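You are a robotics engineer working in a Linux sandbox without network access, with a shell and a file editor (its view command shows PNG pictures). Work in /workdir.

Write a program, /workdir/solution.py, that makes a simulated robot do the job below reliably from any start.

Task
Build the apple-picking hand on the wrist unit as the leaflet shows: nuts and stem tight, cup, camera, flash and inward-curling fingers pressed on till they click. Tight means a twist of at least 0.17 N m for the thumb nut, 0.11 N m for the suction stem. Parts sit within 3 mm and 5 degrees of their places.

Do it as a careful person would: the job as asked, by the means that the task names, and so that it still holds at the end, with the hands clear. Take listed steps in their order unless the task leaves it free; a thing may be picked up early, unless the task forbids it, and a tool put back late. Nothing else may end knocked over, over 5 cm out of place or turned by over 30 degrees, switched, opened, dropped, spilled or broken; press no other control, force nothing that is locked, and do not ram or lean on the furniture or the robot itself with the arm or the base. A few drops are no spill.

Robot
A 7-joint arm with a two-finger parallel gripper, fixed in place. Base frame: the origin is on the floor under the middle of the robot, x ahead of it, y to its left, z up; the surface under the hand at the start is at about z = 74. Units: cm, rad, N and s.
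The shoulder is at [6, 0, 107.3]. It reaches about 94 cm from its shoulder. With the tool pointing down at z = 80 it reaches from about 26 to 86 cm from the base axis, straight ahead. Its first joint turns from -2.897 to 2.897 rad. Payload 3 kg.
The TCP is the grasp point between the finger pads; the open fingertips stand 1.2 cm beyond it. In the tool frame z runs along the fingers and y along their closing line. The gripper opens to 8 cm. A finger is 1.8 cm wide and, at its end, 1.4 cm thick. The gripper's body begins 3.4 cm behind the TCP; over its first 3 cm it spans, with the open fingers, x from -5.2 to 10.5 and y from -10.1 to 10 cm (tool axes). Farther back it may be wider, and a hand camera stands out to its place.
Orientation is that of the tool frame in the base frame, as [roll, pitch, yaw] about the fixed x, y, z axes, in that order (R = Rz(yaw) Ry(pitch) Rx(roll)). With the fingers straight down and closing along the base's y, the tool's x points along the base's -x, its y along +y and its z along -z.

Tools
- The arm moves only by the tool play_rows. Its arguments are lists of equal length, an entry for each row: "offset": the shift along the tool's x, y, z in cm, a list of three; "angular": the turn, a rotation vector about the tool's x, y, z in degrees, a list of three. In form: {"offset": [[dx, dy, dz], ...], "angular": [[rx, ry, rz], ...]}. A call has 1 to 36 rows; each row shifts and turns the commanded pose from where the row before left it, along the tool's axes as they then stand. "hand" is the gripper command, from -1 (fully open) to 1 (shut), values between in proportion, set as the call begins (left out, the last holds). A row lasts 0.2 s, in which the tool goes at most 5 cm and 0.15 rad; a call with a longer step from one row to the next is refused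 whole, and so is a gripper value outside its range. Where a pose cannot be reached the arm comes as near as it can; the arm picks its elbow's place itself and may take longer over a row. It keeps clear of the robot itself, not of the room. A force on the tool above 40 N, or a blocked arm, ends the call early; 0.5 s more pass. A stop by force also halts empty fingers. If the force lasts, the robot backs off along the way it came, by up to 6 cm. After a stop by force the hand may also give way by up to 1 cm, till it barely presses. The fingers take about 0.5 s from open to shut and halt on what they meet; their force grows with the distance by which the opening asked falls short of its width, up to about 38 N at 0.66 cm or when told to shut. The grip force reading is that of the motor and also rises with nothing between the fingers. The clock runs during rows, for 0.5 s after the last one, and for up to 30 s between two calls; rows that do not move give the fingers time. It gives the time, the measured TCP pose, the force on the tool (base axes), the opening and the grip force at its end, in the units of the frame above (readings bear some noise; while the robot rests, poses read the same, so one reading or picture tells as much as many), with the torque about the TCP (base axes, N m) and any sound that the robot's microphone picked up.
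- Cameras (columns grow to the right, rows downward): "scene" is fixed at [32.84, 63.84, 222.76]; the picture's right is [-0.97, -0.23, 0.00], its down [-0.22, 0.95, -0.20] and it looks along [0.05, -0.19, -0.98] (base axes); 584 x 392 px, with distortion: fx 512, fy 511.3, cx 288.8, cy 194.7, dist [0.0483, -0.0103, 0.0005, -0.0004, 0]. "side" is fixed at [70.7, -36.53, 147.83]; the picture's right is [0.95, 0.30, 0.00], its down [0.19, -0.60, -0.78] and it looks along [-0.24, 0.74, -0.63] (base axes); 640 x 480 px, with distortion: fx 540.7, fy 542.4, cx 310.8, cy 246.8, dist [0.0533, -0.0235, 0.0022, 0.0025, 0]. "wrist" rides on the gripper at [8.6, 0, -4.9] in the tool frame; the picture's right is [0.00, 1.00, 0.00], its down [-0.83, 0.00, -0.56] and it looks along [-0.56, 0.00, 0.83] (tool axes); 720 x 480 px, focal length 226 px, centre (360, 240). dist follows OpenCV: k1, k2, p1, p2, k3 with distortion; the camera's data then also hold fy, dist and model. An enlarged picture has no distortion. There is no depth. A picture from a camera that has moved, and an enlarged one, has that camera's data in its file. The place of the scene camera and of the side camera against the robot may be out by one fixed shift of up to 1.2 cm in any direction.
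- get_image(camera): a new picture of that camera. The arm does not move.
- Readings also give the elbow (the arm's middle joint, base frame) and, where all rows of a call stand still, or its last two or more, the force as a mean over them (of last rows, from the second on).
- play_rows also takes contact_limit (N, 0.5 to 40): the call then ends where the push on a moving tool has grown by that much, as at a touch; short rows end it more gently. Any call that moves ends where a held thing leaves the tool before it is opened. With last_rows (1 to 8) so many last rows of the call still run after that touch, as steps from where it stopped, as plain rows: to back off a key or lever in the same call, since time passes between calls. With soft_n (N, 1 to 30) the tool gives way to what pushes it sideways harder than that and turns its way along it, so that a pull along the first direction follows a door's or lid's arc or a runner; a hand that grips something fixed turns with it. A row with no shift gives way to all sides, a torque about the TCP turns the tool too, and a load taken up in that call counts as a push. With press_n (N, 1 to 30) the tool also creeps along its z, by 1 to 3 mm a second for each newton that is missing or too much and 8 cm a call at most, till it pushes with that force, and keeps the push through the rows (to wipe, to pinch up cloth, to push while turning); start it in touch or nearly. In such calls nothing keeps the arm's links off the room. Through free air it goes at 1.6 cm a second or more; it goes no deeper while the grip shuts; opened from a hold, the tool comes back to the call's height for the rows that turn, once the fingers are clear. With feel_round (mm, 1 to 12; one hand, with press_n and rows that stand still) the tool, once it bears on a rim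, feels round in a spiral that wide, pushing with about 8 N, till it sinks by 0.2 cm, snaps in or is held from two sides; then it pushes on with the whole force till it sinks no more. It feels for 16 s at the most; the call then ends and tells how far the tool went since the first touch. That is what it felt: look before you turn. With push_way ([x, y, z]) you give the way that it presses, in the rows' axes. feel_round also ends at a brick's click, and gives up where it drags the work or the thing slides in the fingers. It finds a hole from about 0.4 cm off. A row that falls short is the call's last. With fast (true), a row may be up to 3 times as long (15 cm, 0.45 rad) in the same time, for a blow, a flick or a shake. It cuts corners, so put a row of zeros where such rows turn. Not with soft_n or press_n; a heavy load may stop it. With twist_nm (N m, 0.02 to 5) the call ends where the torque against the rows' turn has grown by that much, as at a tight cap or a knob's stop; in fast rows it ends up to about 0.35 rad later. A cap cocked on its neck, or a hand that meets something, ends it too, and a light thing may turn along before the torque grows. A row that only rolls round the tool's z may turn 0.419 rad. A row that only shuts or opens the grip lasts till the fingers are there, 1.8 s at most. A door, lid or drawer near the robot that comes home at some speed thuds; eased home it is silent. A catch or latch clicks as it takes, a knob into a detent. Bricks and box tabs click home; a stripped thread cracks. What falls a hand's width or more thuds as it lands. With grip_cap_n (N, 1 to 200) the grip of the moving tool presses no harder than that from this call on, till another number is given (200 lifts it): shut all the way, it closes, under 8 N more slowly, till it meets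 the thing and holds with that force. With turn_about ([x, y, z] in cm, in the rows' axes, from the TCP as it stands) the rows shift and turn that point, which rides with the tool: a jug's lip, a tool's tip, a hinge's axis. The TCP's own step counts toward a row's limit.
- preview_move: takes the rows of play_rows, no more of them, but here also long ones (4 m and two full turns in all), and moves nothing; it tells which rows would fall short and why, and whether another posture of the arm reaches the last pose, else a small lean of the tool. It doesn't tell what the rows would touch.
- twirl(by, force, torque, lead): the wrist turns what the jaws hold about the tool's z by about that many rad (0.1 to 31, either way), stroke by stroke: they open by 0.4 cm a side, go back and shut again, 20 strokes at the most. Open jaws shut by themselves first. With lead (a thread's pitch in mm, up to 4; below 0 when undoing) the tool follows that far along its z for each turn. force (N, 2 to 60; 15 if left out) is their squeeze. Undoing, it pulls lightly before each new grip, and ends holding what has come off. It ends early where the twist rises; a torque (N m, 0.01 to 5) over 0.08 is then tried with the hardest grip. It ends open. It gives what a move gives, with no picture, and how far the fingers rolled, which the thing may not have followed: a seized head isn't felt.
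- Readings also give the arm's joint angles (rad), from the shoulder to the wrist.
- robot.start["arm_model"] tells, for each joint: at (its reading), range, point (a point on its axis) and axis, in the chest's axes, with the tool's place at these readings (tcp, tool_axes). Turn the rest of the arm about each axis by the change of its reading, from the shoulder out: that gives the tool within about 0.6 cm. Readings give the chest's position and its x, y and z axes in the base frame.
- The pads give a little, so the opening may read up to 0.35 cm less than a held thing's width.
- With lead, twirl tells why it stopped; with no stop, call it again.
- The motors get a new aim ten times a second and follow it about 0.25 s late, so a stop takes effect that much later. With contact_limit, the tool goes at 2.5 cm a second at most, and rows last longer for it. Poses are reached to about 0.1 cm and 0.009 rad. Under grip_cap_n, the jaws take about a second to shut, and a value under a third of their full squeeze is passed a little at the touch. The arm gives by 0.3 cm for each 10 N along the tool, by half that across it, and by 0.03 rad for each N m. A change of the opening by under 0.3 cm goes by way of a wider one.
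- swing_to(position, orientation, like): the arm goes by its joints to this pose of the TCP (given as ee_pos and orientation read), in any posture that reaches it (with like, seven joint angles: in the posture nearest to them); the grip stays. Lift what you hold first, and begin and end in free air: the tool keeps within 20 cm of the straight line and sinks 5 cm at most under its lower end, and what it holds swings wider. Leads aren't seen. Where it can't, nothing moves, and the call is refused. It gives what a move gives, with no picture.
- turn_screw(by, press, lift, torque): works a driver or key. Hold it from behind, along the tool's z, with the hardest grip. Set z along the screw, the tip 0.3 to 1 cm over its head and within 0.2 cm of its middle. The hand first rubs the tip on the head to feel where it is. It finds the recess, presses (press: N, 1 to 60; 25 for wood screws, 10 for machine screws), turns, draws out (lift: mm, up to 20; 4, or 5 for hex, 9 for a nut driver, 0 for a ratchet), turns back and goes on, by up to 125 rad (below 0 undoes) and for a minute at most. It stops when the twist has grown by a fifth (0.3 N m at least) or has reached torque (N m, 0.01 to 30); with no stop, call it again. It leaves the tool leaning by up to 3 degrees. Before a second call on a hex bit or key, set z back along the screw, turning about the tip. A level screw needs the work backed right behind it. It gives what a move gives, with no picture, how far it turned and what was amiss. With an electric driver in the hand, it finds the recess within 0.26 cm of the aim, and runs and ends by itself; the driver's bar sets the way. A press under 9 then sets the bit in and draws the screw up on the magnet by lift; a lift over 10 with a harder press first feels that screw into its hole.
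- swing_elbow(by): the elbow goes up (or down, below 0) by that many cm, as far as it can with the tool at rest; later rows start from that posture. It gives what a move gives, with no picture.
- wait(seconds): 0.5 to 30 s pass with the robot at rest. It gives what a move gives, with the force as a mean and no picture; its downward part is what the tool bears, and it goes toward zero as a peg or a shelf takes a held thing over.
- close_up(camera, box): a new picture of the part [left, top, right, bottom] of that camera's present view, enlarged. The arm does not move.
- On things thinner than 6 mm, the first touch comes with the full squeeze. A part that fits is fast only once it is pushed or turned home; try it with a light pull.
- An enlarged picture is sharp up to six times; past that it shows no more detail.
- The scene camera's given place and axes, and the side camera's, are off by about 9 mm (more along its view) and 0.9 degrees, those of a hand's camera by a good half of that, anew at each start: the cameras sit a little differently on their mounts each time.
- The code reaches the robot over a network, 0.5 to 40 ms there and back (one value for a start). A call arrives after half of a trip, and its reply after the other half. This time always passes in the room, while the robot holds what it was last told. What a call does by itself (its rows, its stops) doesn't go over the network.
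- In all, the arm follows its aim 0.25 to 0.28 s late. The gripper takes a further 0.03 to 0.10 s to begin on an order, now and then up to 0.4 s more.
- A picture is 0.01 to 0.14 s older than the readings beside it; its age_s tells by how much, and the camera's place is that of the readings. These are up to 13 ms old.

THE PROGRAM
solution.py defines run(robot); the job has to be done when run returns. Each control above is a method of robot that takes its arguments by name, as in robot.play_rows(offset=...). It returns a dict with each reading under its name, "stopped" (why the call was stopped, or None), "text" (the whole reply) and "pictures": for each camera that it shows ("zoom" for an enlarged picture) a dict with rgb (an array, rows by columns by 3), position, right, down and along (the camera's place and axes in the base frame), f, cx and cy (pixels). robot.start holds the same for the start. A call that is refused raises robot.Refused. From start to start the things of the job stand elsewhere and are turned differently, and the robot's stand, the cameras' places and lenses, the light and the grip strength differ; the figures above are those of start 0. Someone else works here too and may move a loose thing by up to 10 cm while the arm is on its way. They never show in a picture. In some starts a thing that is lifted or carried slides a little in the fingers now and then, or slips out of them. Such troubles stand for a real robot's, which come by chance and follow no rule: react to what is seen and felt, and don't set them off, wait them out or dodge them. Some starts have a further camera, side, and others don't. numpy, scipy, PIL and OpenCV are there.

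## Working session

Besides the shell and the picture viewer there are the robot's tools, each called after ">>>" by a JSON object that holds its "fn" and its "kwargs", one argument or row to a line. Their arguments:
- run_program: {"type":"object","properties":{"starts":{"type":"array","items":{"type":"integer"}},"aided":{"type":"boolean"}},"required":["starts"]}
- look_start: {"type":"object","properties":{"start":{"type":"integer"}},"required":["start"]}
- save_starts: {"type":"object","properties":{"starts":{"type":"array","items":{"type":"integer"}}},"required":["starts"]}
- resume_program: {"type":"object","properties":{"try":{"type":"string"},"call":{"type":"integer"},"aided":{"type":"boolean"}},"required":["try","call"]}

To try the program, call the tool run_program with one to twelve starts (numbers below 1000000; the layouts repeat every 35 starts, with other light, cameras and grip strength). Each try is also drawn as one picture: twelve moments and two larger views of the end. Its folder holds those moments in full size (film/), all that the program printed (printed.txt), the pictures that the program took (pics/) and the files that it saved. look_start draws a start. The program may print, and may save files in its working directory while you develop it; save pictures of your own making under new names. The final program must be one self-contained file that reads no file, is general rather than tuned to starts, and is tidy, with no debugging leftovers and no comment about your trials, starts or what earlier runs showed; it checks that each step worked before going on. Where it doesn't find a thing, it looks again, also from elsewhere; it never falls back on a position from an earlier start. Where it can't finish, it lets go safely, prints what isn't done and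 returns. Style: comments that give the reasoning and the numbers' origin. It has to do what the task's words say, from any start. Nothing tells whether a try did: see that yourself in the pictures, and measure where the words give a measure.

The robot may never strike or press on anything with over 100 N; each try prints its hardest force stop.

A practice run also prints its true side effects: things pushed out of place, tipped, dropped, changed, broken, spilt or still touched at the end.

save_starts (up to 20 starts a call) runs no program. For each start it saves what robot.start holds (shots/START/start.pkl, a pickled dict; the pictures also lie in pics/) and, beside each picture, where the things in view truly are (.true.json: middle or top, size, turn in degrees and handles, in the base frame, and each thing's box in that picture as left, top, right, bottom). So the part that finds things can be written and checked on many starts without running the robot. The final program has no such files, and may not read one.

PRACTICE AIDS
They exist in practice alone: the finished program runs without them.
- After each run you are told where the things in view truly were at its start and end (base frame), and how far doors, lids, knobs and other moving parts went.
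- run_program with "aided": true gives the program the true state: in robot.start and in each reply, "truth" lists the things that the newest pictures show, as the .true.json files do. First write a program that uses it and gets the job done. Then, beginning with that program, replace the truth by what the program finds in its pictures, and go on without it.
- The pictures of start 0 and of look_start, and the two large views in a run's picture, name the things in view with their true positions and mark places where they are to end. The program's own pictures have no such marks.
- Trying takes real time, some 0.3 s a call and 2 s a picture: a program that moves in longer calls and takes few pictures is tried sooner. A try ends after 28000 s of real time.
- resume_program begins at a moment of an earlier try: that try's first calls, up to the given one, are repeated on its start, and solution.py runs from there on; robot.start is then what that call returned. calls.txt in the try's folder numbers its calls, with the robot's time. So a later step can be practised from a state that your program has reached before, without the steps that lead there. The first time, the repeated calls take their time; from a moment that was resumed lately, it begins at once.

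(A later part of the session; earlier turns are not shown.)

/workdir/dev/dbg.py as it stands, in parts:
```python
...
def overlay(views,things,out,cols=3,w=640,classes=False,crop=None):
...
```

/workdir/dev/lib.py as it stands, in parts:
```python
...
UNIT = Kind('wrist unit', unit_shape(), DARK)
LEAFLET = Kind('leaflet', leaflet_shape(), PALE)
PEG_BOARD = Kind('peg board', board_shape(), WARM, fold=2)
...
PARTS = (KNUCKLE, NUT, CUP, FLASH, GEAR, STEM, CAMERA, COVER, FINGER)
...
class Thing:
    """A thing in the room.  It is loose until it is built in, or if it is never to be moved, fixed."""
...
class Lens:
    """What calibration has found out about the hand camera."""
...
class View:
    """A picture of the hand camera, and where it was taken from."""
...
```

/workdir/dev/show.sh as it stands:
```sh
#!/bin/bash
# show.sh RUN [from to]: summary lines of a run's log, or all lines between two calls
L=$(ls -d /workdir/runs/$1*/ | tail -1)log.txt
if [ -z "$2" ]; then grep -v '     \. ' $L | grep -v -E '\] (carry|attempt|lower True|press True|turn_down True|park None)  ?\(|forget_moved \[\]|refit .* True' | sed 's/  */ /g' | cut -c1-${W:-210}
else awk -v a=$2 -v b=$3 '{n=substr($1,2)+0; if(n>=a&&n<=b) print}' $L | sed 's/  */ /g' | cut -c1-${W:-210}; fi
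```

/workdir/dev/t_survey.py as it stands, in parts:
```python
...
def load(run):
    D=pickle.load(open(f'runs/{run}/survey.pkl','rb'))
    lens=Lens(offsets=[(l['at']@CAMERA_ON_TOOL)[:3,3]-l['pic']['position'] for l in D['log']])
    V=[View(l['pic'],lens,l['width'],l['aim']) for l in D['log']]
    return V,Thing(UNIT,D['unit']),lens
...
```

>>> {"fn": "run_program", "kwargs": {
  "starts": [2,4,11,19],
  "aided": true
}}

```text
start 2: the program ran to its end; ended at 1154 s after 589 calls; force stops 0; side effects: none; picture: runs/014_start2/film.png
truly, at the start (base frame, cm): drive gear middle [46.5, 19.7, 74.8], turned 116.0 degrees; knuckle block middle [34.1, 47.5, 75.9], turned -14.0 degrees; knuckle block middle [38.6, 54.5, 75.9], turned -93.0 degrees; knuckle block middle [41.8, 75.8, 75.9], turned -90.0 degrees; three-armed cover middle [26.3, 71.9, 75.1], turned -131.0 degrees; thumb nut middle [66.6, 4.3, 75.2], turned 41.0 degrees; thumb nut middle [73.2, 37.6, 75.2], turned -124.0 degrees; thumb nut middle [82.9, 30.7, 75.2], turned 108.0 degrees; suction stem middle [59.1, 50.0, 75.6], turned -81.0 degrees; suction cup middle [17.1, 53.7, 75.4], turned -13.0 degrees; fruit camera middle [67.1, 43.3, 75.6], turned -96.0 degrees; flash head middle [60.7, 29.5, 75.6], turned 35.0 degrees; curved finger middle [61.3, 45.7, 75.0], turned 116.0 degrees; curved finger middle [71.5, 10.8, 79.4], turned 63.0 degrees; curved finger middle [46.0, 30.6, 79.4], turned -36.0 degrees
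truly, at the end (base frame, cm): drive gear middle [48.1, 41.0, 80.6], turned 117.0 degrees; knuckle block middle [50.7, 43.6, 81.7], turned 44.0 degrees; knuckle block middle [44.5, 42.0, 81.7], turned 165.0 degrees; knuckle block middle [49.1, 37.3, 81.7], turned -74.0 degrees; three-armed cover middle [47.8, 42.1, 82.5], turned -165.0 degrees; thumb nut middle [44.7, 37.6, 83.3], turned 68.0 degrees; thumb nut middle [52.7, 39.8, 83.3], turned -109.0 degrees; thumb nut middle [46.9, 45.6, 83.3], turned 157.0 degrees; suction stem middle [48.1, 41.0, 85.3], turned -81.0 degrees; suction cup middle [48.1, 41.0, 87.4], turned -43.0 degrees; fruit camera middle [41.2, 47.9, 80.3], turned 135.0 degrees; flash head middle [54.9, 34.1, 80.2], turned 80.0 degrees; curved finger middle [43.7, 42.2, 87.6], turned 165.0 degrees; curved finger middle [49.3, 36.5, 87.6], turned -75.0 degrees; curved finger middle [51.3, 44.1, 87.6], turned 44.0 degrees
The hand is built.
robot 1154 s, real 2156 s, cpu 209 s, 589 calls, 114 pictures

start 4: the program ran to its end; ended at 1284 s after 556 calls; force stops 0; side effects: none; picture: runs/014_start4/film.png
truly, at the start (base frame, cm): drive gear middle [80.1, 5.8, 74.8], turned 86.0 degrees; knuckle block middle [51.4, 24.5, 75.9], turned -146.0 degrees; knuckle block middle [68.3, 15.3, 75.9], turned -36.0 degrees; knuckle block middle [78.6, 31.6, 75.9], turned -96.0 degrees; three-armed cover middle [79.5, -14.4, 75.1], turned -86.0 degrees; thumb nut middle [60.5, -30.0, 75.2], turned -169.0 degrees; thumb nut middle [74.5, -47.3, 75.2], turned 123.0 degrees; thumb nut middle [55.4, -20.4, 75.2], turned 156.0 degrees; suction stem middle [55.4, 19.4, 75.6], turned 38.0 degrees; suction cup middle [52.0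, 8.7, 75.4], turned 100.0 degrees; fruit camera middle [55.8, 0.0, 75.6], turned -85.0 degrees; flash head middle [67.0, -25.9, 75.6], turned -107.0 degrees; curved finger middle [51.5, -6.7, 79.4], turned 121.0 degrees; curved finger middle [80.8, -43.8, 79.4], turned 83.0 degrees; curved finger middle [83.5, -23.1, 79.4], turned 70.0 degrees
truly, at the end (base frame, cm): drive gear middle [68.0, -5.0, 80.6], turned 44.0 degrees; knuckle block middle [66.1, -1.7, 81.7], turned 120.0 degrees; knuckle block middle [71.7, -5.0, 81.7], turned 0.0 degrees; knuckle block middle [66.2, -8.2, 81.7], turned -119.0 degrees; three-armed cover middle [68.6, -4.0, 82.5], turned 150.0 degrees; thumb nut middle [70.4, -0.8, 83.3], turned -156.0 degrees; thumb nut middle [63.2, -5.0, 83.3], turned -124.0 degrees; thumb nut middle [70.4, -9.2, 83.3], turned -171.0 degrees; suction stem middle [68.0, -5.0, 85.3], turned 8.0 degrees; suction cup middle [52.0, 8.7, 75.4], turned 100.0 degrees; fruit camera middle [55.8, 0.0, 75.6], turned -85.0 degrees; flash head middle [67.0, -25.9, 75.6], turned -107.0 degrees; curved finger middle [51.5, -6.7, 79.4], turned 121.0 degrees; curved finger middle [80.8, -43.8, 79.4], turned 83.0 degrees; curved finger middle [83.5, -23.1, 79.4], turned 70.0 degrees
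knuckle block: the knuckle block has shifted
suction stem: the suction stem is not home
suction stem: stopped while lifting: stopped in row 1: the force on the tool changed by as much as was asked; the commanded pose now lies on the row's line, as far along as the tool got
suction stem: stopped while lifting: stopped in row 1: the force on the tool changed by as much as was asked; the commanded pose now lies on the row's line, as far along as the tool got
suction stem: stopped while lifting: stopped in row 1: the force on the tool changed by as much as was asked; the commanded pose now lies on the row's line, as far along as the tool got
suction stem: stopped while lifting: stopped in row 1: the force on the tool changed by as much as was asked; the commanded pose now lies on the row's line, as far along as the tool got
suction stem: stopped while lifting: stopped in row 1: the force on the tool changed by as much as was asked; the commanded pose now lies on the row's line, as far along as the tool got
suction stem: stopped while lifting: stopped in row 1: the force on the tool changed by as much as was asked; the commanded pose now lies on the row's line, as far along as the tool got
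suction stem: the suction stem has shifted
suction stem: stopped while lifting: stopped in row 1: the force on the tool changed by as much as was asked; the commanded pose now lies on the row's line, as far along as the tool got
suction stem: stopped while lifting: stopped in row 1: the force on the tool changed by as much as was asked; the commanded pose now lies on the row's line, as far along as the tool got
Not done: suction stem, suction cup, fruit camera, flash head, curved finger, curved finger, curved finger
robot 1284 s, real 2488 s, cpu 357 s, 556 calls, 99 pictures

start 11: the program ran to its end; ended at 1496 s after 756 calls; force stops 0; side effects: none; picture: runs/014_start11/film.png
truly, at the start (base frame, cm): drive gear middle [33.4, 47.5, 74.8], turned -117.0 degrees; knuckle block middle [61.4, 37.6, 75.9], turned 171.0 degrees; knuckle block middle [59.2, 45.7, 75.9], turned -15.0 degrees; knuckle block middle [52.7, 49.2, 75.9], turned 33.0 degrees; three-armed cover middle [44.4, 56.1, 75.1], turned 160.0 degrees; thumb nut middle [48.9, 7.6, 75.2], turned 95.0 degrees; thumb nut middle [81.2, 21.7, 75.2], turned -39.0 degrees; thumb nut middle [52.3, 20.8, 75.2], turned 29.0 degrees; suction stem middle [25.7, 44.0, 75.6], turned -153.0 degrees; suction cup middle [38.3, 68.5, 75.4], turned 81.0 degrees; fruit camera middle [65.1, 12.8, 75.6], turned -12.0 degrees; flash head middle [53.6, 1.9, 75.6], turned -107.0 degrees; curved finger middle [74.7, 32.4, 75.4], turned 38.0 degrees; curved finger middle [69.9, 7.9, 79.4], turned 13.0 degrees; curved finger middle [66.4, 39.5, 79.4], turned 147.0 degrees; peg board middle [71.6, 21.9, 75.1], turned -47.0 degrees
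truly, at the end (base frame, cm): drive gear middle [48.1, 34.0, 80.6], turned -147.0 degrees; knuckle block middle [50.8, 36.7, 81.7], turned 45.0 degrees; knuckle block middle [49.0, 30.2, 81.7], turned -75.0 degrees; knuckle block middle [44.4, 34.9, 81.7], turned 164.0 degrees; three-armed cover middle [47.8, 35.0, 82.5], turned -165.0 degrees; thumb nut middle [52.7, 32.7, 83.3], turned 127.0 degrees; thumb nut middle [46.8, 38.6, 83.3], turned -32.0 degrees; thumb nut middle [44.7, 30.5, 83.3], turned -73.0 degrees; suction stem middle [48.1, 33.9, 85.3], turned 177.0 degrees; suction cup middle [48.1, 33.9, 87.4], turned 66.0 degrees; fruit camera middle [41.2, 40.8, 80.3], turned -45.0 degrees; flash head middle [54.9, 27.1, 80.2], turned -47.0 degrees; curved finger middle [43.6, 35.1, 87.6], turned 164.0 degrees; curved finger middle [49.2, 29.5, 87.6], turned -74.0 degrees; curved finger middle [51.3, 37.3, 87.6], turned 45.0 degrees; peg board middle [71.6, 21.9, 75.1], turned -47.0 degrees
knuckle block: the knuckle block sits badly in the fingers
thumb nut: stopped while travelling: stopped in row 1: the held thing left the tool; the commanded pose is now the measured one
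thumb nut: the thumb nut sits badly in the fingers
thumb nut: stopped while travelling: stopped in row 1: the held thing left the tool; the commanded pose is now the measured one
curved finger: stopped while travelling: stopped in row 12: the held thing left the tool; the commanded pose is now the measured one
curved finger: stopped while lifting: stopped in row 1: the force on the tool changed by as much as was asked; the commanded pose now lies on the row's line, as far along as the tool got
curved finger: the curved finger is not seen in the fingers
The hand is built.
robot 1496 s, real 2807 s, cpu 276 s, 756 calls, 152 pictures

start 19: the program ran to its end; ended at 1273 s after 590 calls; force stops 0; side effects: none; picture: runs/014_start19/film.png
truly, at the start (base frame, cm): drive gear middle [65.1, 51.2, 74.8], turned 122.0 degrees; knuckle block middle [21.9, 64.9, 75.9], turned -68.0 degrees; knuckle block middle [41.1, 75.5, 75.9], turned -34.0 degrees; knuckle block middle [14.3, 56.5, 75.9], turned 129.0 degrees; three-armed cover middle [42.4, 58.8, 75.1], turned 48.0 degrees; thumb nut middle [29.8, 42.7, 75.2], turned -79.0 degrees; thumb nut middle [84.1, 12.7, 75.2], turned 46.0 degrees; thumb nut middle [63.2, 36.3, 75.2], turned -51.0 degrees; suction stem middle [42.5, 40.9, 75.6], turned -39.0 degrees; suction cup middle [22.3, 80.0, 75.4], turned 9.0 degrees; fruit camera middle [59.7, 15.5, 75.6], turned -117.0 degrees; flash head middle [65.6, 19.6, 75.6], turned 18.0 degrees; curved finger middle [64.2, 26.1, 75.2], turned 44.0 degrees; curved finger middle [44.9, 25.8, 79.4], turned -180.0 degrees; curved finger middle [67.3, 24.7, 79.4], turned -46.0 degrees
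truly, at the end (base frame, cm): drive gear middle [51.6, 44.5, 80.6], turned 122.0 degrees; knuckle block middle [54.3, 47.2, 81.7], turned 44.0 degrees; knuckle block middle [52.7, 40.8, 81.7], turned -75.0 degrees; knuckle block middle [48.0, 45.6, 81.7], turned 165.0 degrees; three-armed cover middle [50.7, 43.6, 82.5], turned -45.0 degrees; thumb nut middle [50.4, 49.2, 83.3], turned -114.0 degrees; thumb nut middle [48.2, 41.1, 83.3], turned 57.0 degrees; thumb nut middle [56.3, 43.3, 83.3], turned -99.0 degrees; suction stem middle [51.6, 44.5, 85.3], turned -91.0 degrees; suction cup middle [51.6, 44.5, 87.4], turned 24.0 degrees; fruit camera middle [44.8, 51.4, 80.3], turned 135.0 degrees; flash head middle [58.5, 37.7, 80.2], turned -162.0 degrees; curved finger middle [47.2, 45.8, 87.6], turned 165.0 degrees; curved finger middle [54.8, 47.7, 87.6], turned 44.0 degrees; curved finger middle [52.9, 40.0, 87.6], turned -75.0 degrees; peg board middle [75.5, 30.7, 75.1], turned -46.0 degrees
suction stem: a suction stem had to be found again
The hand is built.
robot 1273 s, real 2437 s, cpu 271 s, 590 calls, 113 pictures
```

```bash
cd /workdir; pkill -f 'top -b' ; sed -n 19,36p /tmp/top.log | cut -c1-100; grep -h YAWS runs/014_start*/log.txt | cut -c1-330
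```

```text
23:01:49
MiB Mem :   3987.3 total,   2588.3 free,   1325.1 used,    293.0 buff/cache     
 3589 agent     20   0  697672 319584  53456 R  48.3   7.8   2:09.20 python3.13
 3571 agent     20   0  683060 304808  53296 R  43.9   7.5   2:16.09 python3.13
 3593 agent     20   0  629392 251288  53620 R  43.9   6.2   2:15.34 python3.13
 3596 agent     20   0  687608 309360  53324 R  43.9   7.6   2:17.06 python3.13
  441 root      20   0   22320  16644   5472 S   4.4   0.4   3:24.19 python3.13
    1 root      10 -10   72328  16580   9936 S   0.0   0.4   1:27.92 process_a+
    2 root      20   0       0      0      0 S   0.0   0.0   0:00.00 kthreadd
23:05:49
MiB Mem :   3987.3 total,   2732.8 free,   1199.0 used,    274.8 buff/cache     
 3546 root      20   0       0      0      0 I   4.8   0.0   0:06.38 kdamond.0
 3611 agent     20   0    8484   5584   3328 R   4.8   0.1   0:00.01 top
    1 root      10 -10   72332  16664   9936 S   0.0   0.4   1:29.81 process_a+
    2 root      20   0       0      0      0 S   0.0   0.0   0:00.00 kthreadd
    3 root      20   0       0      0      0 S   0.0   0.0   0:00.00 pool_work+
    4 root       0 -20       0      0      0 I   0.0   0.0   0:00.00 kworker/R+
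    5 root       0 -20       0      0      0 I   0.0   0.0   0:00.00 kworker/R+
[282 613/1314] YAWS 5 157.0/83.3 | 0.23: 135.0/83.3 r1.10 s2   | 0.17: 131.0/83.3 r2.85 s4   | 0.23: 131.0/83.3 r2.86 s6   | 0.28: 127.0/83.3 r2.76 s5  
[347 765/1582] YAWS 6 -11.0/83.3 | 0.10: -18.0/83.3 r0.02 s2   | 0.17: -25.0/83.3 r0.02 s2   | 0.23: -32.0/83.3 r0.02 s2  
[439 960/1891] YAWS 7 -52.0/83.3 | 0.23: -73.0/83.3 r0.19 s2  
[488 1081/2080] YAWS 8 -171.0/85.3 | 0.15: -178.0/85.3 r0.02 s2   | 0.11: 179.0/85.3 r0.02 s2   | 0.15: 177.0/85.3 r0.02 s2   | 0.19: 177.0/85.3 r0.02 s2  
[230 492/1168] YAWS 5 -59.0/83.3 | 0.23: -93.0/83.3 r4.40 s5   | 0.17: -93.0/83.3 r0.02 s2   | 0.23: -95.0/83.3 r6.00 s3 None  | 0.28: -97.0/83.3 r6.00 s3 None 
[249 622/1386] YAWS 5 -97.0/83.3 | 0.23: -98.0/83.3 r6.00 s3 None  | 0.17: -98.0/83.3 r3.53 s6   | 0.23: -98.0/83.3 r2.36 s4   | 0.28: -99.0/83.3 r4.19 s4  
[308 767/1628] YAWS 6 -83.0/83.3 | 0.10: -93.0/83.3 r0.04 s2   | 0.17: -107.0/83.3 r0.30 s2   | 0.23: -114.0/83.3 r0.02 s2  
[363 891/1819] YAWS 7 88.0/83.3 | 0.23: 57.0/83.3 r0.37 s2  
[419 1025/2016] YAWS 8 -73.0/85.3 | 0.15: -78.0/85.3 r0.02 s2   | 0.11: -76.0/85.3 r0.02 s2   | 0.15: -83.0/85.3 r0.02 s2   | 0.19: -91.0/85.3 r0.37 s2  
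[228 473/1057] YAWS 5 -75.0/83.3 | 0.23: -102.0/83.3 r1.19 s2   | 0.17: -103.0/83.3 r0.00 s2   | 0.23: -106.0/83.3 r2.76 s5   | 0.28: -109.0/83.3 r5.34 s4  
[291 622/1305] YAWS 6 174.0/83.3 | 0.10: 172.0/83.3 r0.04 s2   | 0.17: 163.0/83.3 r0.02 s2   | 0.23: 157.0/83.3 r0.02 s2  
[350 748/1529] YAWS 7 84.0/83.3 | 0.23: 68.0/83.3 r0.02 s2  
[399 872/1706] YAWS 8 -66.0/85.3 | 0.15: -78.0/85.3 r0.04 s2   | 0.11: -78.0/85.3 r0.00 s2   | 0.15: -81.0/85.3 r0.28 s2   | 0.19: -81.0/85.3 r0.63 s2  
[220 485/1266] YAWS 5 -148.0/83.3 | 0.23: -168.0/83.3 r6.00 s6 None  | 0.17: -168.0/83.3 r0.04 s2   | 0.23: -170.0/83.3 r6.00 s4 None  | 0.28: -171.0/83.3 r3.86 s4  
[279 629/1527] YAWS 6 -121.0/83.3 | 0.10: -140.0/83.3 r0.21 s2   | 0.17: -152.0/83.3 r0.02 s2   | 0.23: -156.0/83.3 r0.04 s2  
[340 778/1776] YAWS 7 -106.0/83.3 | 0.23: -124.0/83.3 r6.00 s4 None 
[352 806/1821] YAWS 7 -123.0/83.3 | 0.23: -124.0/83.3 r0.98 s2  
[401 951/2034] YAWS 8 21.0/85.3 | 0.15: 16.0/85.3 r0.04 s2   | 0.11: 16.0/85.3 r0.04 s2   | 0.15: 12.0/85.3 r1.01 s2   | 0.19: 12.0/85.3 r4.01 s3  
[419 1057/2162] YAWS 8 13.0/85.3 | 0.15: 9.0/85.3 r5.55 s4   | 0.11: 9.0/85.3 r0.02 s2   | 0.15: 9.0/85.3 r0.04 s2   | 0.19: 9.0/85.3 r6.00 s5 None 
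[437 1142/2274] YAWS 8 10.0/85.3 | 0.15: 10.0/85.3 r0.04 s2   | 0.11: 10.0/85.3 r0.04 s2   | 0.15: 10.0/85.3 r0.04 s2   | 0.19: 8.0/85.3 r6.00 s4 None 
```

```bash
cd /workdir && W=200 dev/show.sh 014_start11 | grep -v -E 'YAWS|hold .* foot \[0. 0. 0.\]|measure .* h=-?0\.[01]|measure thumb' | sed 's/stopped while //; s/; the commanded.*//' | tail -n +3
```

```text
[27 42/428] survey unit [48.11 33.89 74.02] -45.00 mount [0.17 0.43 0.77] [-0.44 5. -4.53] missing [] (178s)
[27 42/430] next_plan == drive gear from [-19.9 -0.8 0. ] y45.0 t0.0 grasp [0. 0. 2.] lean 0/0 cost 1.3+0.6+1.0 open 5.3 laden 1 to [0. 0. 6.2] y120.0 t0.0 (1s)
[37 89/474] take vs plan [-0.07 -0. 0.1 ] [0. 0. 0.] bias [-0.01 -0. 0.03] [0. 6.24 0. ] 0.61/1.0 0.60/1.0 0.67/1.0 (1s)
[51 110/509] next_plan == knuckle block from [ 6.86 12.02 0. ] y-143.2 t0.0 grasp [0.8 0. 2.7] lean 0/0 cost 0.8+0.8+0.1 open 3.5 laden 1 to [0. 3.8 5.8] y90.0 t0.0 (0s)
[62 125/528] take vs plan [ 0.08 -0. -0.06] [-0. 0. 0.39] bias [-0.12 -0. 0.02] [-0. -1.77 0. ] 0.82/1.0 0.84/1.0 (1s)
[76 145/559] next_plan == knuckle block from [-7.48 14. 0. ] y77.9 t0.0 grasp [0.8 0. 2.7] lean 0/0 cost 0.8+0.1+0.4 open 3.5 laden 1 to [-3.29 -1.9 5.8 ] y-150.0 t0.0 (0s)
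[87 159/580] take vs plan [ 0.05 -0.01 -0.16] [ 0. 0. -0.] bias [-0.13 -0. 0.02] [-0. -1.83 0. ] 0.80/1.0 0.81/1.0 (1s)
[99 177/614] next_plan == PARK knuckle block from [-0.48 16.21 0. ] y30.1 t0.0 grasp [0.8 0. 3. ] lean 0/0 cost 1.5+2.6+0.0 open 3.5 laden 1 to [-35.36 0. 0. ] y165.0 t0.0 (3s)
[110 196/641] take vs plan [-0.03 0.31 -0.01] [ 0.03 -0.01 25.87] bias [-0.09 0. 0.02] [-0. -1.14 -0. ] 0.77/1.0 0.80/1.0 (1s)
[118 215/672] hold knuckle block foot [ 0.25 -0. -0.25] turn [ 0. 35.57 -0. ] 0.36/0.9 0.28/1.0 0.18/0.9 0.31/0.9 0.32/0.9 0.21/1.0 0.32/0.9 0.19/1.0 0.29/0.9 0.27/0.9 0.30/0.9 0.18/0.8
[118 215/673] carry TROUBLE the knuckle block sits badly in the fingers
[118 215/673] attempt TROUBLE the knuckle block sits badly in the fingers
[127 237/701] discover least 0.58 block [-34.77 -0.13 0. ] y162.9 t0.0 0.76 (0s)
[127 237/701] seek True (0s)
[127 237/701] abandon None (1s)
[127 237/701] next_plan == knuckle block from [-34.77 -0.13 0. ] y162.9 t0.0 grasp [0.8 0. 2.7] lean 0/0 cost 0.8+0.0+1.5 open 3.5 laden 1 to [ 3.29 -1.9 5.8 ] y-30.0 t0.0 (0s)
[137 250/717] take vs plan [-0.03 0.01 -0.12] [ 0. 0. -0.24] bias [-0.19 0. 0.04] [-0. -3.37 -0. ] 0.81/1.0 0.86/1.0 (0s)
[141 260/732] hold knuckle block foot [-0.02 -0. -0.03] turn [ 0. 1.38 -0. ] 0.84/1.0 0.83/1.0
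[151 272/750] next_plan == three-armed cover from [-17.71 11.88 0. ] y115.2 t0.0 grasp [0. 0. 2.05] lean 0/0 cost 0.2+0.0+0.4 open 4.3 laden 1 to [0. 0. 7.45] y-90.0 t0.0 (1s)
[162 290/773] take vs plan [-0.06 -0.02 0.16] [-0. 0. 0.44] bias [ 0.07 0. -0.02] [0. 1.01 0.75] 0.73/0.8 0.73/0.8 (1s)
[166 294/781] hold three-armed cover foot [-0.01 0. 0.05] turn [ 0.04 -1.41 -4.74] 0.51/0.8 0.67/0.8
[170 297/787] carry REPLAN three-armed cover from [ 0.02 0.07 12.46] y-89.8 t0.3 grasp [0.02 0.02 2.26] lean -1/1 cost 0.0+0.0+0.6 open 0.0 laden 0 to [0. 0. 7.45] y-90.0 t0.0 (1s)
[180 313/810] next_plan == thumb nut from [12.31 -6.27 0. ] y45.0 t0.0 grasp [0. 0. 1.8] lean 0/0 cost 0.0+1.1+0.1 open 4.0 laden 1 to [4.16 2.4 8.63] y165.0 t0.0 (1s)
[190 327/830] take vs plan [-0.15 0.01 -0.16] [0. 0. 0.] bias [ 0.3 0. -0.15] [-0. 2.26 0. ] 0.72/1.0 0.75/1.0 (0s)
[192 329/833] carry TROUBLE travelling: stopped in row 1: the held thing left the tool
[192 329/833] attempt TROUBLE travelling: stopped in row 1: the held thing left the tool
[194 331/838] discover least 0.58 mb nut [ 7.23 -13.16 1.21] y-132.5 t90.0 0.87 (1s)
[194 331/838] seek True (1s)
[194 331/838] abandon None (1s)
[194 331/841] next_plan == PARK thumb nut from [ 7.23 -13.16 1.21] y-132.5 t90.0 grasp [-1.16 0. 1.49] lean 21/15 cost 1.6+4.7+2.7 open 3.2 laden 1 to [ 42.11 -16.75 1.21] y75.0 t90.0 (3s)
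[204 352/869] take vs plan [ 0.16 -0.03 -0.09] [ 4.05 0.66 -1.3 ] bias [-0. 0. 0.] [-0. -0.02 -0. ] 0.69/0.9 0.69/0.9 (1s)
[212 371/904] carry REPLAN PARK thumb nut from [ 42.06 -16.64 3.37] y67.2 t89.8 grasp [-1.13 -0.06 1.65] lean -1/16 cost 0.0+0.0+2.3 open 0.0 laden 0 to [ 42.11 -16.75 1.21] y75.0 t90.0 (1s)
[220 380/916] next_plan == thumb nut from [ 19.22 -18.01 0. ] y45.0 t0.0 grasp [0. 0. 1.8] lean 0/0 cost 0.0+1.7+0.1 open 4.0 laden 1 to [4.16 2.4 8.63] y165.0 t0.0 (0s)
[231 395/939] take vs plan [-0.15 0.02 -0.06] [0. 0. 0.] bias [ 0.28 0. -0.14] [ 0. 2.25 -0. ] 0.76/1.0 0.73/1.0 (1s)
[284 616/1318] next_plan == thumb nut from [32.13 14.77 0. ] y45.0 t0.0 grasp [0. 0. 1.8] lean 0/0 cost 0.0+1.2+0.0 open 4.0 laden 1 to [-4.16 2.4 8.63] y135.0 t0.0 (0s)
[294 629/1340] take vs plan [-0.17 -0.01 0.27] [0. 0. 0.] bias [ 0.25 0. -0.13] [-0. 2.45 0. ] 0.76/1.0 0.75/1.0 (1s)
[302 638/1358] carry REPLAN thumb nut from [-4.11 2.39 10.95] y134.8 t0.1 grasp [-0.17 0.01 2.07] lean -1/0 cost 0.0+0.0+0.0 open 0.0 laden 0 to [-4.16 2.4 8.63] y135.0 t0.0 (0s)
[349 768/1589] next_plan == thumb nut from [ 42.39 -16.75 1.21] y74.5 t90.0 grasp [-0.52 0. 2.1 ] lean 30/60 cost 0.2+3.3+4.1 open 4.0 laden 1 to [ 0. -4.8 8.63] y150.0 t0.0 (3s)
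[359 786/1615] take vs plan [ 0.03 -0. -0.16] [4.57 0.51 2.42] bias [-0. 0. 0.] [-0. -0.11 0. ] 0.79/1.0 0.79/1.0 (1s)
[363 794/1633] carry TROUBLE the thumb nut sits badly in the fingers
[363 794/1633] attempt TROUBLE the thumb nut sits badly in the fingers
[372 817/1670] discover least 0.58 mb nut [-35.5 0.13 0. ] y45.0 t0.0 0.90 (0s)
[372 817/1670] seek True (0s)
[372 817/1670] abandon None (1s)
[372 817/1670] next_plan == thumb nut from [-35.5 0.13 0. ] y45.0 t0.0 grasp [0. 0. 1.8] lean 0/0 cost 0.0+0.0+0.2 open 4.0 laden 1 to [ 0. -4.8 8.63] y135.0 t0.0 (0s)
[382 831/1690] take vs plan [-0.13 0.01 0.1 ] [0. 0. 0.] bias [ 0.26 0. -0.12] [-0. 2.55 -0. ] 0.73/1.0 0.71/1.0 (1s)
[384 833/1692] carry TROUBLE travelling: stopped in row 1: the held thing left the tool
[384 833/1692] attempt TROUBLE travelling: stopped in row 1: the held thing left the tool
[386 836/1696] discover least 0.58 mb nut [-35.62 -0.11 0. ] y45.0 t0.0 0.89 (0s)
[386 836/1696] seek True (0s)
[386 836/1696] abandon None (0s)
[386 836/1696] next_plan == thumb nut from [-35.62 -0.11 0. ] y45.0 t0.0 grasp [0. 0. 1.8] lean 0/0 cost 0.0+0.0+0.2 open 4.0 laden 1 to [ 0. -4.8 8.63] y135.0 t0.0 (0s)
[396 850/1716] take vs plan [ 0.04 -0. -0.03] [0. 0. 0.] bias [-0. -0. -0.01] [ 0. -0.66 -0. ] 0.76/1.0 0.78/1.0 (1s)
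[441 962/1896] next_plan == suction stem from [-22.96 -8.76 0. ] y45.0 t0.0 grasp [0. 0. 2.1] lean 0/0 cost 0.3+1.2+0.2 open 4.0 laden 1 to [ 0. 0. 10.05] y120.0 t0.0 (1s)
[451 976/1918] take vs plan [ 0.02 -0.01 0.08] [0. 0. 0.] bias [ 0.07 -0. -0.04] [-0. 0.27 0. ] 0.86/1.0 0.88/1.0 (1s)
[463 991/1947] measure suction stem h=0.46 [-0.03 -0.02 10.11] y118.5 t0.0 d=[-0.04 0.01 0.46] 0.88/1.0 (0s)
[490 1083/2084] next_plan == suction cup from [-31.34 17.51 0. ] y45.0 t0.0 grasp [0. 0. 2.4] lean 0/0 cost 0.1+0.0+0.0 open 5.2 laden 1 to [ 0. 0. 11.84] y135.0 t0.0 (0s)
[500 1098/2102] take vs plan [ 0.18 0.01 -0.23] [0. 0. 0.] bias [-0.05 -0. 0.03] [-0. -0.06 0. ] 0.80/1.0 0.81/1.0 (1s)
[513 1114/2127] next_plan == fruit camera from [26.98 -2.91 0. ] y-146.3 t0.0 grasp [0. 0. 2.] lean 0/0 cost 0.0+0.3+0.7 open 5.9 laden 1 to [-9.7 0. 4.6] y0.0 t0.0 (1s)
[523 1130/2146] take vs plan [ 0.08 0. -0.03] [ 0. 0. -0.44] bias [-0.03 -0. 0.02] [-0. 0.12 0. ] 0.83/1.0 0.83/1.0 (1s)
[538 1151/2183] next_plan == flash head from [ 26.58 -18.81 0. ] y45.0 t0.0 grasp [0. 0. 2.] lean 0/0 cost 0.0+1.3+0.2 open 4.4 laden 1 to [9.7 0. 4.6] y150.0 t0.0 (1s)
[549 1167/2205] take vs plan [-0.17 -0. 0.13] [0. 0. 0.] bias [-0.16 0. 0.08] [ 0. -1.09 -0. ] 0.76/1.0 0.76/1.0 (1s)
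[562 1184/2240] next_plan == curved finger from [ 8.97 16.9 0. ] y-168.9 t0.0 grasp [0.2 0. 9.4] lean 0/0 cost 0.0+0.1+0.1 open 3.4 laden 1 to [-0.08 4.66 8.2 ] y90.0 t0.0 (1s)
[573 1197/2263] take vs plan [-0.03 0.04 0.06] [ 0. -0. 0.34] bias [-0.05 -0. 0.02] [-0. -0.37 -0. ] 0.82/1.0 0.84/1.0 (1s)
[577 1204/2282] hold curved finger foot [-0. -0. 0.05] turn [0. 0.45 0. ] 0.42/0.8 0.50/0.8 0.42/0.8 0.30/1.0 0.26/1.0 0.32/1.0 0.26/1.0 0.28/1.0 0.32/1.0 0.24/1.0 0.22/1.0 0.27/1.0
[586 1220/2309] next_plan == PARK curved finger from [19.29 12.39 0.97] y82.7 t85.8 grasp [-1. 0. 9.4] lean 4/4 cost 0.4+2.3+1.6 open 3.4 laden 1 to [ 21.21 -19.55 0.99] y90.0 t85.9 (5s)
[597 1239/2330] take vs plan [ 0.07 -0.09 0.15] [-0.57 0.16 -0.21] bias [ 0. -0. 0.] [ 0. -0.01 0. ] 0.91/0.9 0.91/0.9 (1s)
[609 1256/2360] next_plan == PARK curved finger from [ 21.42 -19.42 0.99] y90.0 t85.9 grasp [-0.06 0. 9.55] lean 26/60 cost 0.1+3.3+4.1 open 3.4 laden 1 to [ 21.22 -16.98 0. ] y150.0 t0.0 (1s)
[620 1272/2386] take vs plan [-0.09 0.24 0.09] [0.16 0.59 1.57] bias [ 0. -0. -0.] [ 0. 0.03 -0. ] 0.88/1.0 0.88/1.0 (1s)
[632 1291/2428] next_plan == curved finger from [ 21.43 -16.69 0. ] y149.9 t0.0 grasp [0.2 0. 9.4] lean 0/0 cost 0.0+0.6+0.2 open 3.4 laden 1 to [-3.94 -2.18 8.2 ] y-150.0 t0.0 (0s)
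[643 1303/2446] take vs plan [-0.04 0.02 0.05] [ 0. -0. -1.12] bias [-0.07 0. 0.04] [-0. -0.06 -0. ] 0.79/1.0 0.81/1.0 (1s)
[656 1322/2475] measure curved finger h=0.29 [-3.94 -2.23 8.49] y-153.4 t0.0 d=[-0.04 -0.04 0.29] 0.79/0.9 (0s)
[656 1322/2475] next_plan == curved finger from [33.81 -3. 0. ] y57.1 t0.0 grasp [0.2 0. 9.4] lean 0/0 cost 0.0+0.5+0.1 open 3.4 laden 1 to [ 3.94 -2.33 8.2 ] y-30.0 t0.0 (0s)
[667 1334/2495] take vs plan [0.15 0.02 0.08] [-0. 0. 1.18] bias [-0.03 0. -0.02] [ 0. -0.61 0. ] 0.78/1.0 0.79/1.0 (1s)
[669 1338/2504] carry TROUBLE travelling: stopped in row 12: the held thing left the tool
[669 1338/2504] attempt TROUBLE travelling: stopped in row 12: the held thing left the tool
[671 1342/2513] discover least 0.58 finger [11.14 -4.17 0.96] y-38.5 t89.9 0.93 (4s)
[671 1342/2513] seek True (5s)
[671 1342/2513] abandon None (5s)
[671 1342/2517] next_plan == PARK curved finger from [11.14 -4.17 0.96] y-38.5 t89.9 grasp [0.86 1.16 5.31] lean 15/15 cost 2.4+6.5+1.7 open 2.6 laden 1 to [ 17.4 -11.31 0.99] y105.0 t90.0 (3s)
[685 1368/2553] take TROUBLE lifting: stopped in row 1: the force on the tool changed by as much as was asked
[685 1368/2553] attempt TROUBLE lifting: stopped in row 1: the force on the tool changed by as much as was asked
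[685 1368/2556] next_plan == PARK curved finger from [10.34 -3.36 1.25] y-17.8 t89.3 grasp [0.84 1.5 5. ] lean 5/0 cost 3.5+7.2+1.0 open 2.6 laden 1 to [ 17.4 -11.31 0.99] y105.0 t90.0 (3s)
[696 1385/2585] take vs plan [ 0.32 -1.81 0.38] [-0.41 2.9 26.47] bias [0. 0. 0.] [0. 0. 0.] 0.33/0.8 0.36/0.9 0.28/0.8 (1s)
[700 1396/2609] carry TROUBLE the curved finger is not seen in the fingers
[700 1396/2609] attempt TROUBLE the curved finger is not seen in the fingers
[709 1420/2647] discover least 0.58 finger [ 18.06 -17.92 1.05] y132.0 t89.3 0.85 (4s)
[709 1420/2647] seek True (4s)
[709 1420/2647] abandon None (4s)
[709 1420/2649] next_plan == PARK curved finger from [ 18.06 -17.92 1.05] y132.0 t89.3 grasp [0.89 1.04 5.6 ] lean 31/60 cost 2.4+2.9+3.9 open 2.6 laden 1 to [ 18.37 -16.98 0. ] y30.0 t0.0 (1s)
[719 1442/2679] take vs plan [-0.15 -0.34 0.02] [0.19 0.21 2.68] bias [-0.02 0. -0.03] [ 0. -0.2 -0. ] 0.85/1.0 0.84/1.0 (1s)
[731 1461/2725] next_plan == curved finger from [ 17.96 -17.07 0. ] y30.2 t0.0 grasp [0.2 0. 9.4] lean 0/0 cost 0.0+0.9+0.1 open 3.4 laden 1 to [ 3.94 -2.33 8.2 ] y-30.0 t0.0 (0s)
[742 1475/2755] take vs plan [ 0.04 -0. 0.04] [-0. 0. 1.23] bias [-0.08 -0. 0.02] [-0. -0.56 -0. ] 0.84/1.0 0.88/1.0 (1s)
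[756 1496/2807] finish None (0s)
```

```bash
cd /workdir && cat > dev/odd.sh <<'E'
#!/bin/bash
# odd.sh RUN: only the lines of a run's log that show something out of the ordinary
W=400 /workdir/dev/show.sh $1 | grep -v -E 'YAWS|hold .* foot \[0. 0. 0.\]|measure .* h=-?0\.[01]|measure thumb nut h=0\.[56]|measure suction stem h=0\.[345]|\] (attempt|abandon|finish|seek True|tighten True)|discover least 0.[45]. \(' | python3 -c "
import sys,re
for l in sys.stdin:
    l=l.rstrip().replace('stopped while ','').split('; the commanded')[0]
    m=re.search(r'take vs plan \[(.*?)\] \[(.*?)\] bias .*\] (.*) \(',l)
    if m and max(abs(float(x)) for x in m[1].split())<0.2 and max(abs(float(x)) for x in m[2].split())<2.5 and float(m[3].split()[-1].split('/')[0])>0.6: continue
    if re.search(r'next_plan == (?!PARK).* t0.0 grasp .* lean (0/0|15/15) ',l): continue
    if 'discover' in l and int(l[1:].split()[0])<32: l=l.split('least')[0]+' lowest '+' '.join(sorted(re.findall(r't[\d.]+ (0\.\d\d)',l))[:3])
    print(re.sub(r'/\d+\]',']',l,1)[:${W:-190}])
"
E
chmod +x dev/odd.sh; for r in 2 4 19; do echo "== $r"; dev/odd.sh 014_start$r | head -22; done
```

```text
== 2
[26 32] discover  lowest 0.71 0.78 0.79
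[26 32] survey unit [48.06 40.98 73.98] -45.01 mount [-0.18 0.17 1.19] [ 2.22 -4.79 5.57] missing [] (157s)
[96 160] next_plan == PARK knuckle block from [-29.02 20.12 0. ] y-44.1 t0.0 grasp [ 0. -0.6 2.04] lean 30/30 cost 2.6+5.2+2.4 open 5.2 laden 1 to [-46.67 -8.49 0. ] y-75.0 t0.0 (3s)
[107 181] take vs plan [ 0.02 0.02 -0.02] [-6.74 -0.03 11.83] bias [ 0.01 0. -0.02] [-0. -0.33 0. ] 0.81/1.0 0.81/1.0 (1s)
[115 198] carry REPLAN PARK knuckle block from [-46.51 -8.54 2.02] y-89.8 t0.2 grasp [ 0.12 -0.59 2.01] lean -1/30 cost 0.0+0.0+2.5 open 0.0 laden 0 to [-46.67 -8.49 0. ] y-90.0 t0.0 (1s)
[244 495] hold thumb nut foot [-0.12 0. 0.04] turn [-0. -0.2 -0. ] 0.60/1.0 0.78/1.0
[307 644] hold thumb nut foot [-0.16 0. 0.07] turn [-0. -0.49 -0. ] 0.65/1.0 0.67/1.0
[471 975] next_plan == PARK curved finger from [4.24 7.55 1.05] y160.6 t89.3 grasp [0.84 0.9 5. ] lean 2/0 cost 2.3+0.3+0.9 open 2.6 laden 1 to [ 17.94 -12.61 0.99] y120.0 t90.0 (4s)
[482 994] take vs plan [-0.01 -0.25 -0.04] [ 0.69 -0.32 2.1 ] bias [0. 0. 0.] [-0. 0. 0.] 0.80/0.8 0.80/0.8 (1s)
[518 1045] next_plan == PARK curved finger from [ 18. -12.65 0.99] y119.7 t90.0 grasp [0.89 1.04 5.6 ] lean 30/60 cost 2.4+2.6+3.9 open 2.6 laden 1 to [ 19.79 -15.56 0. ] y30.0 t0.0 (1s)
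== 4
[26 37] discover  lowest 0.62 0.62 0.63
[26 37] discover  lowest 0.50 0.51 0.54
[26 37] survey unit [68.03 -4.87 74.02] -89.98 mount [-0.63 -0.19 0.48] [ 5.83 -2.53 0.31] missing [] (305s)
[55 110] take TROUBLE the knuckle block has shifted
[107 179] measure knuckle block h=0.22 [-3.14 -1.74 5.8 ] y-149.3 t0.0 d=[ 0.16 -0.15 0. ] 0.84/1.0 (0s)
[118 195] take vs plan [-0.22 0.09 -0.03] [0. 0. 1.] bias [ 0.17 0. -0.06] [ 0. 0.49 -0. ] 0.84/0.9 0.82/1.0 (0s)
[183 283] measure thumb nut h=0.48 [4.15 2.28 8.51] y166.9 t0.0 d=[-0.12 0.01 0.48] 0.80/1.0 (0s)
[244 514] measure thumb nut h=0.47 [-4.19 2.35 8.5 ] y136.3 t0.0 d=[-0.05 0.03 0.47] 0.82/1.0 (0s)
[341 780] turn_down False (0s)
[403 954] measure suction stem h=0.27 [-0.02 0.03 9.92] y125.1 t0.0 d=[0.03 0.02 0.27] 0.85/1.0 (0s)
[420 1060] turn_down False (0s)
[421 1060] measure suction stem h=0.27 [-0. 0.11 9.92] y116.8 t0.0 d=[0.11 0. 0.27] 0.87/1.0 (0s)
[438 1144] turn_down False (0s)
[453 1160] take TROUBLE lifting: stopped in row 1: the force on the tool changed by as much as was asked
[453 1160] next_plan == suction stem from [-0.15 -0.02 9.66] y150.9 t0.1 grasp [0. 0. 1.8] lean 0/0 cost 0.2+0.6+0.1 open 3.2 laden 1 to [ 0. 0. 10.05] y120.0 t0.0 (1s)
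[467 1175] take TROUBLE lifting: stopped in row 1: the force on the tool changed by as much as was asked
[467 1175] next_plan == suction stem from [-0.13 0.18 9.66] y120.9 t0.2 grasp [0. 0. 2.1] lean 0/0 cost 0.3+0.4+0.1 open 4.0 laden 1 to [ 0. 0. 10.05] y90.0 t0.0 (1s)
[481 1191] take TROUBLE lifting: stopped in row 1: the force on the tool changed by as much as was asked
[481 1191] next_plan == suction stem from [-0.02 -0.14 9.67] y-179.3 t0.4 grasp [0. 0. 1.5] lean 0/0 cost 0.1+0.5+0.2 open 4.0 laden 1 to [ 0. 0. 10.05] y90.0 t0.0 (1s)
[495 1208] take TROUBLE lifting: stopped in row 1: the force on the tool changed by as much as was asked
[495 1208] next_plan == suction stem from [0.01 0.25 9.67] y90.6 t0.2 grasp [0. 0. 2.1] lean 0/0 cost 0.3+0.3+0.2 open 4.0 laden 1 to [ 0. 0. 10.05] y60.0 t0.0 (1s)
[509 1225] take TROUBLE lifting: stopped in row 1: the force on the tool changed by as much as was asked
== 19
[26 34] discover  lowest 0.68 0.78 0.80
[26 34] survey unit [51.61 44.58 73.97] -45.02 mount [ 0.42 -0.59 0.92] [11.58 -6.12 -3.25] missing [] (218s)
[48 100] next_plan == PARK knuckle block from [-29.35 14.43 0. ] y11.2 t0.0 grasp [ 0. -0.23 1.87] lean 15/15 cost 2.3+3.3+1.9 open 5.2 laden 1 to [-50.91 -15.57 0. ] y105.0 t0.0 (4s)
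[59 119] take vs plan [ 0.06 -0. -0. ] [ 1.08 -0.02 4.04] bias [0. 0. 0.] [-0. 0.15 -0. ] 0.79/1.0 0.79/1.0 (1s)
[67 137] carry REPLAN PARK knuckle block from [-50.88 -15.44 1.91] y105.1 t0.0 grasp [ 0.01 -0.18 1.88] lean -1/15 cost 0.0+0.0+1.9 open 0.0 laden 0 to [-50.91 -15.57 0. ] y105.0 t0.0 (1s)
[140 239] hold knuckle block foot [-0.06 0. 0.06] turn [-0. 2.42 0. ] 0.78/1.0 0.77/0.9
[231 494] turn_down False (1s)
[369 902] refit suction stem False [0. 0. 0.] 0.0 0.02/1.0
[372 906] discover least 0.58 n stem [ -9.3 -12.46 0. ] y45.0 t0.0 0.79 (0s)
[372 906] take TROUBLE a suction stem had to be found again
[519 1172] next_plan == PARK curved finger from [22.06 1.19 1.02] y101.4 t87.4 grasp [0.72 0. 9.7 ] lean 27/60 cost 0.2+4.2+3.9 open 3.4 laden 1 to [ 18.4 -16.97 0. ] y150.0 t0.0 (1s)
[530 1189] take vs plan [ 0.03 0.17 -0.25] [-0.78 -0.46 -0.18] bias [0. 0. 0.01] [-0. 0.04 -0. ] 0.81/1.0 0.81/1.0 (1s)<string>:9: DeprecationWarning: 'count' is passed as positional argument
<string>:9: DeprecationWarning: 'count' is passed as positional argument
<string>:9: DeprecationWarning: 'count' is passed as positional argument
```

```bash
cd /workdir && export OMP_NUM_THREADS=1 OPENBLAS_NUM_THREADS=1 && sed -i "s/']',l,1)/']',l,count=1)/" dev/odd.sh && cat > dev/rv.py <<'E'
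"""Replays a dev run's pictures: load(run) -> (data, lens, list of (record, View maker))"""
from dbg import *
K={k.name:k for k in PARTS+(UNIT,LEAFLET,PEG_BOARD)}
class Run:
    def __init__(s,run):
        s.d=pickle.load(open(sorted(glob.glob(f'/workdir/runs/{run}*/dev.pkl'))[-1],'rb')); s.rec=s.d['views']
        s.lens=Lens(s.d['mount'].copy(),list(s.d['offsets']))
    def view(s,i):
        r=s.rec[i]; p=dict(r['pic'],rgb=cv2.imdecode(r['pic']['rgb'],1)); return View(p,s.lens,r['width'],r['aim'])
    def at(s,call): return min(range(len(s.rec)),key=lambda i:abs(s.rec[i]['call']-call))
    def things(s,i): return [Thing(K[n],p.copy(),l) for n,p,l,h in s.rec[i]['things']]
    def surveyed(s): return [Thing(K[n],p.copy(),l) for n,p,l in s.d['ck'][0]['things']]
E
cat > /tmp/a.py <<'E'
from rv import *
R=Run('014_start4'); T=R.surveyed()
print([(i,r['call']) for i,r in enumerate(R.rec[:22])])
V=[R.view(i) for i in (1,2,4,9,11,18)]
overlay(V,T,'/tmp/o.png',cols=3,w=560)
E
cd dev && python3 /tmp/a.py 2>&1 | tail -3 || true; PYTHONPATH=$PYTHONPATH:/workdir/dev python3 /tmp/a.py; W=900 ./show.sh 014_start4 | head -2
```

```text
  File "/tmp/a.py", line 1, in <module>
    from rv import *
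ModuleNotFoundError: No module named 'rv'
[(0, 0), (1, 2), (2, 3), (3, 5), (4, 6), (5, 7), (6, 9), (7, 10), (8, 12), (9, 13), (10, 15), (11, 16), (12, 18), (13, 19), (14, 21), (15, 22), (16, 23), (17, 25), (18, 26), (19, 28), (20, 30), (21, 35)]
[26 37/520] discover least 0.58 board [28.25 8.25 0. ] y179.7 t0.0 0.64; mb nut [ 15.78 -12.58 0. ] y90.0 t0.0 0.65; n stem [-24.06 -12.51 0. ] y90.0 t0.0 0.64; mb nut [42.33 6.49 0. ] y90.0 t0.0 0.65; block [-36.6 10.63 0. ] y-6.5 t0.0 0.64; on cup [-13.65 -16.01 0. ] y90.0 t0.0 0.63; mb nut [25.37 -7.56 0. ] y90.0 t0.0 0.62; cover [ 9.59 12.75 0. ] y153.6 t0.0 0.62; finger [18.11 15.51 0. ] y160.3 t0.0 0.64; finger [38.8 12.77 0. ] y171.8 t0.0 0.64; finger [ 2.05 -16.45 0. ] y-146.7 t0.0 0.60 (239s)
[26 37/563] discover least 0.47 h head [20.94 -0.96 0. ] y90.0 t0.0 0.58; camera [ -4.59 -12.19 0. ] y-174.9 t0.0 0.57; block [-29.11 -16.41 0. ] y-57.7 t0.0 0.54; block [-20.13 0.31 0. ] y48.5 t0.0 0.51; e gear [-10.79 12.11 0. ] y90.0 t0.0 0.50 (42s)
```

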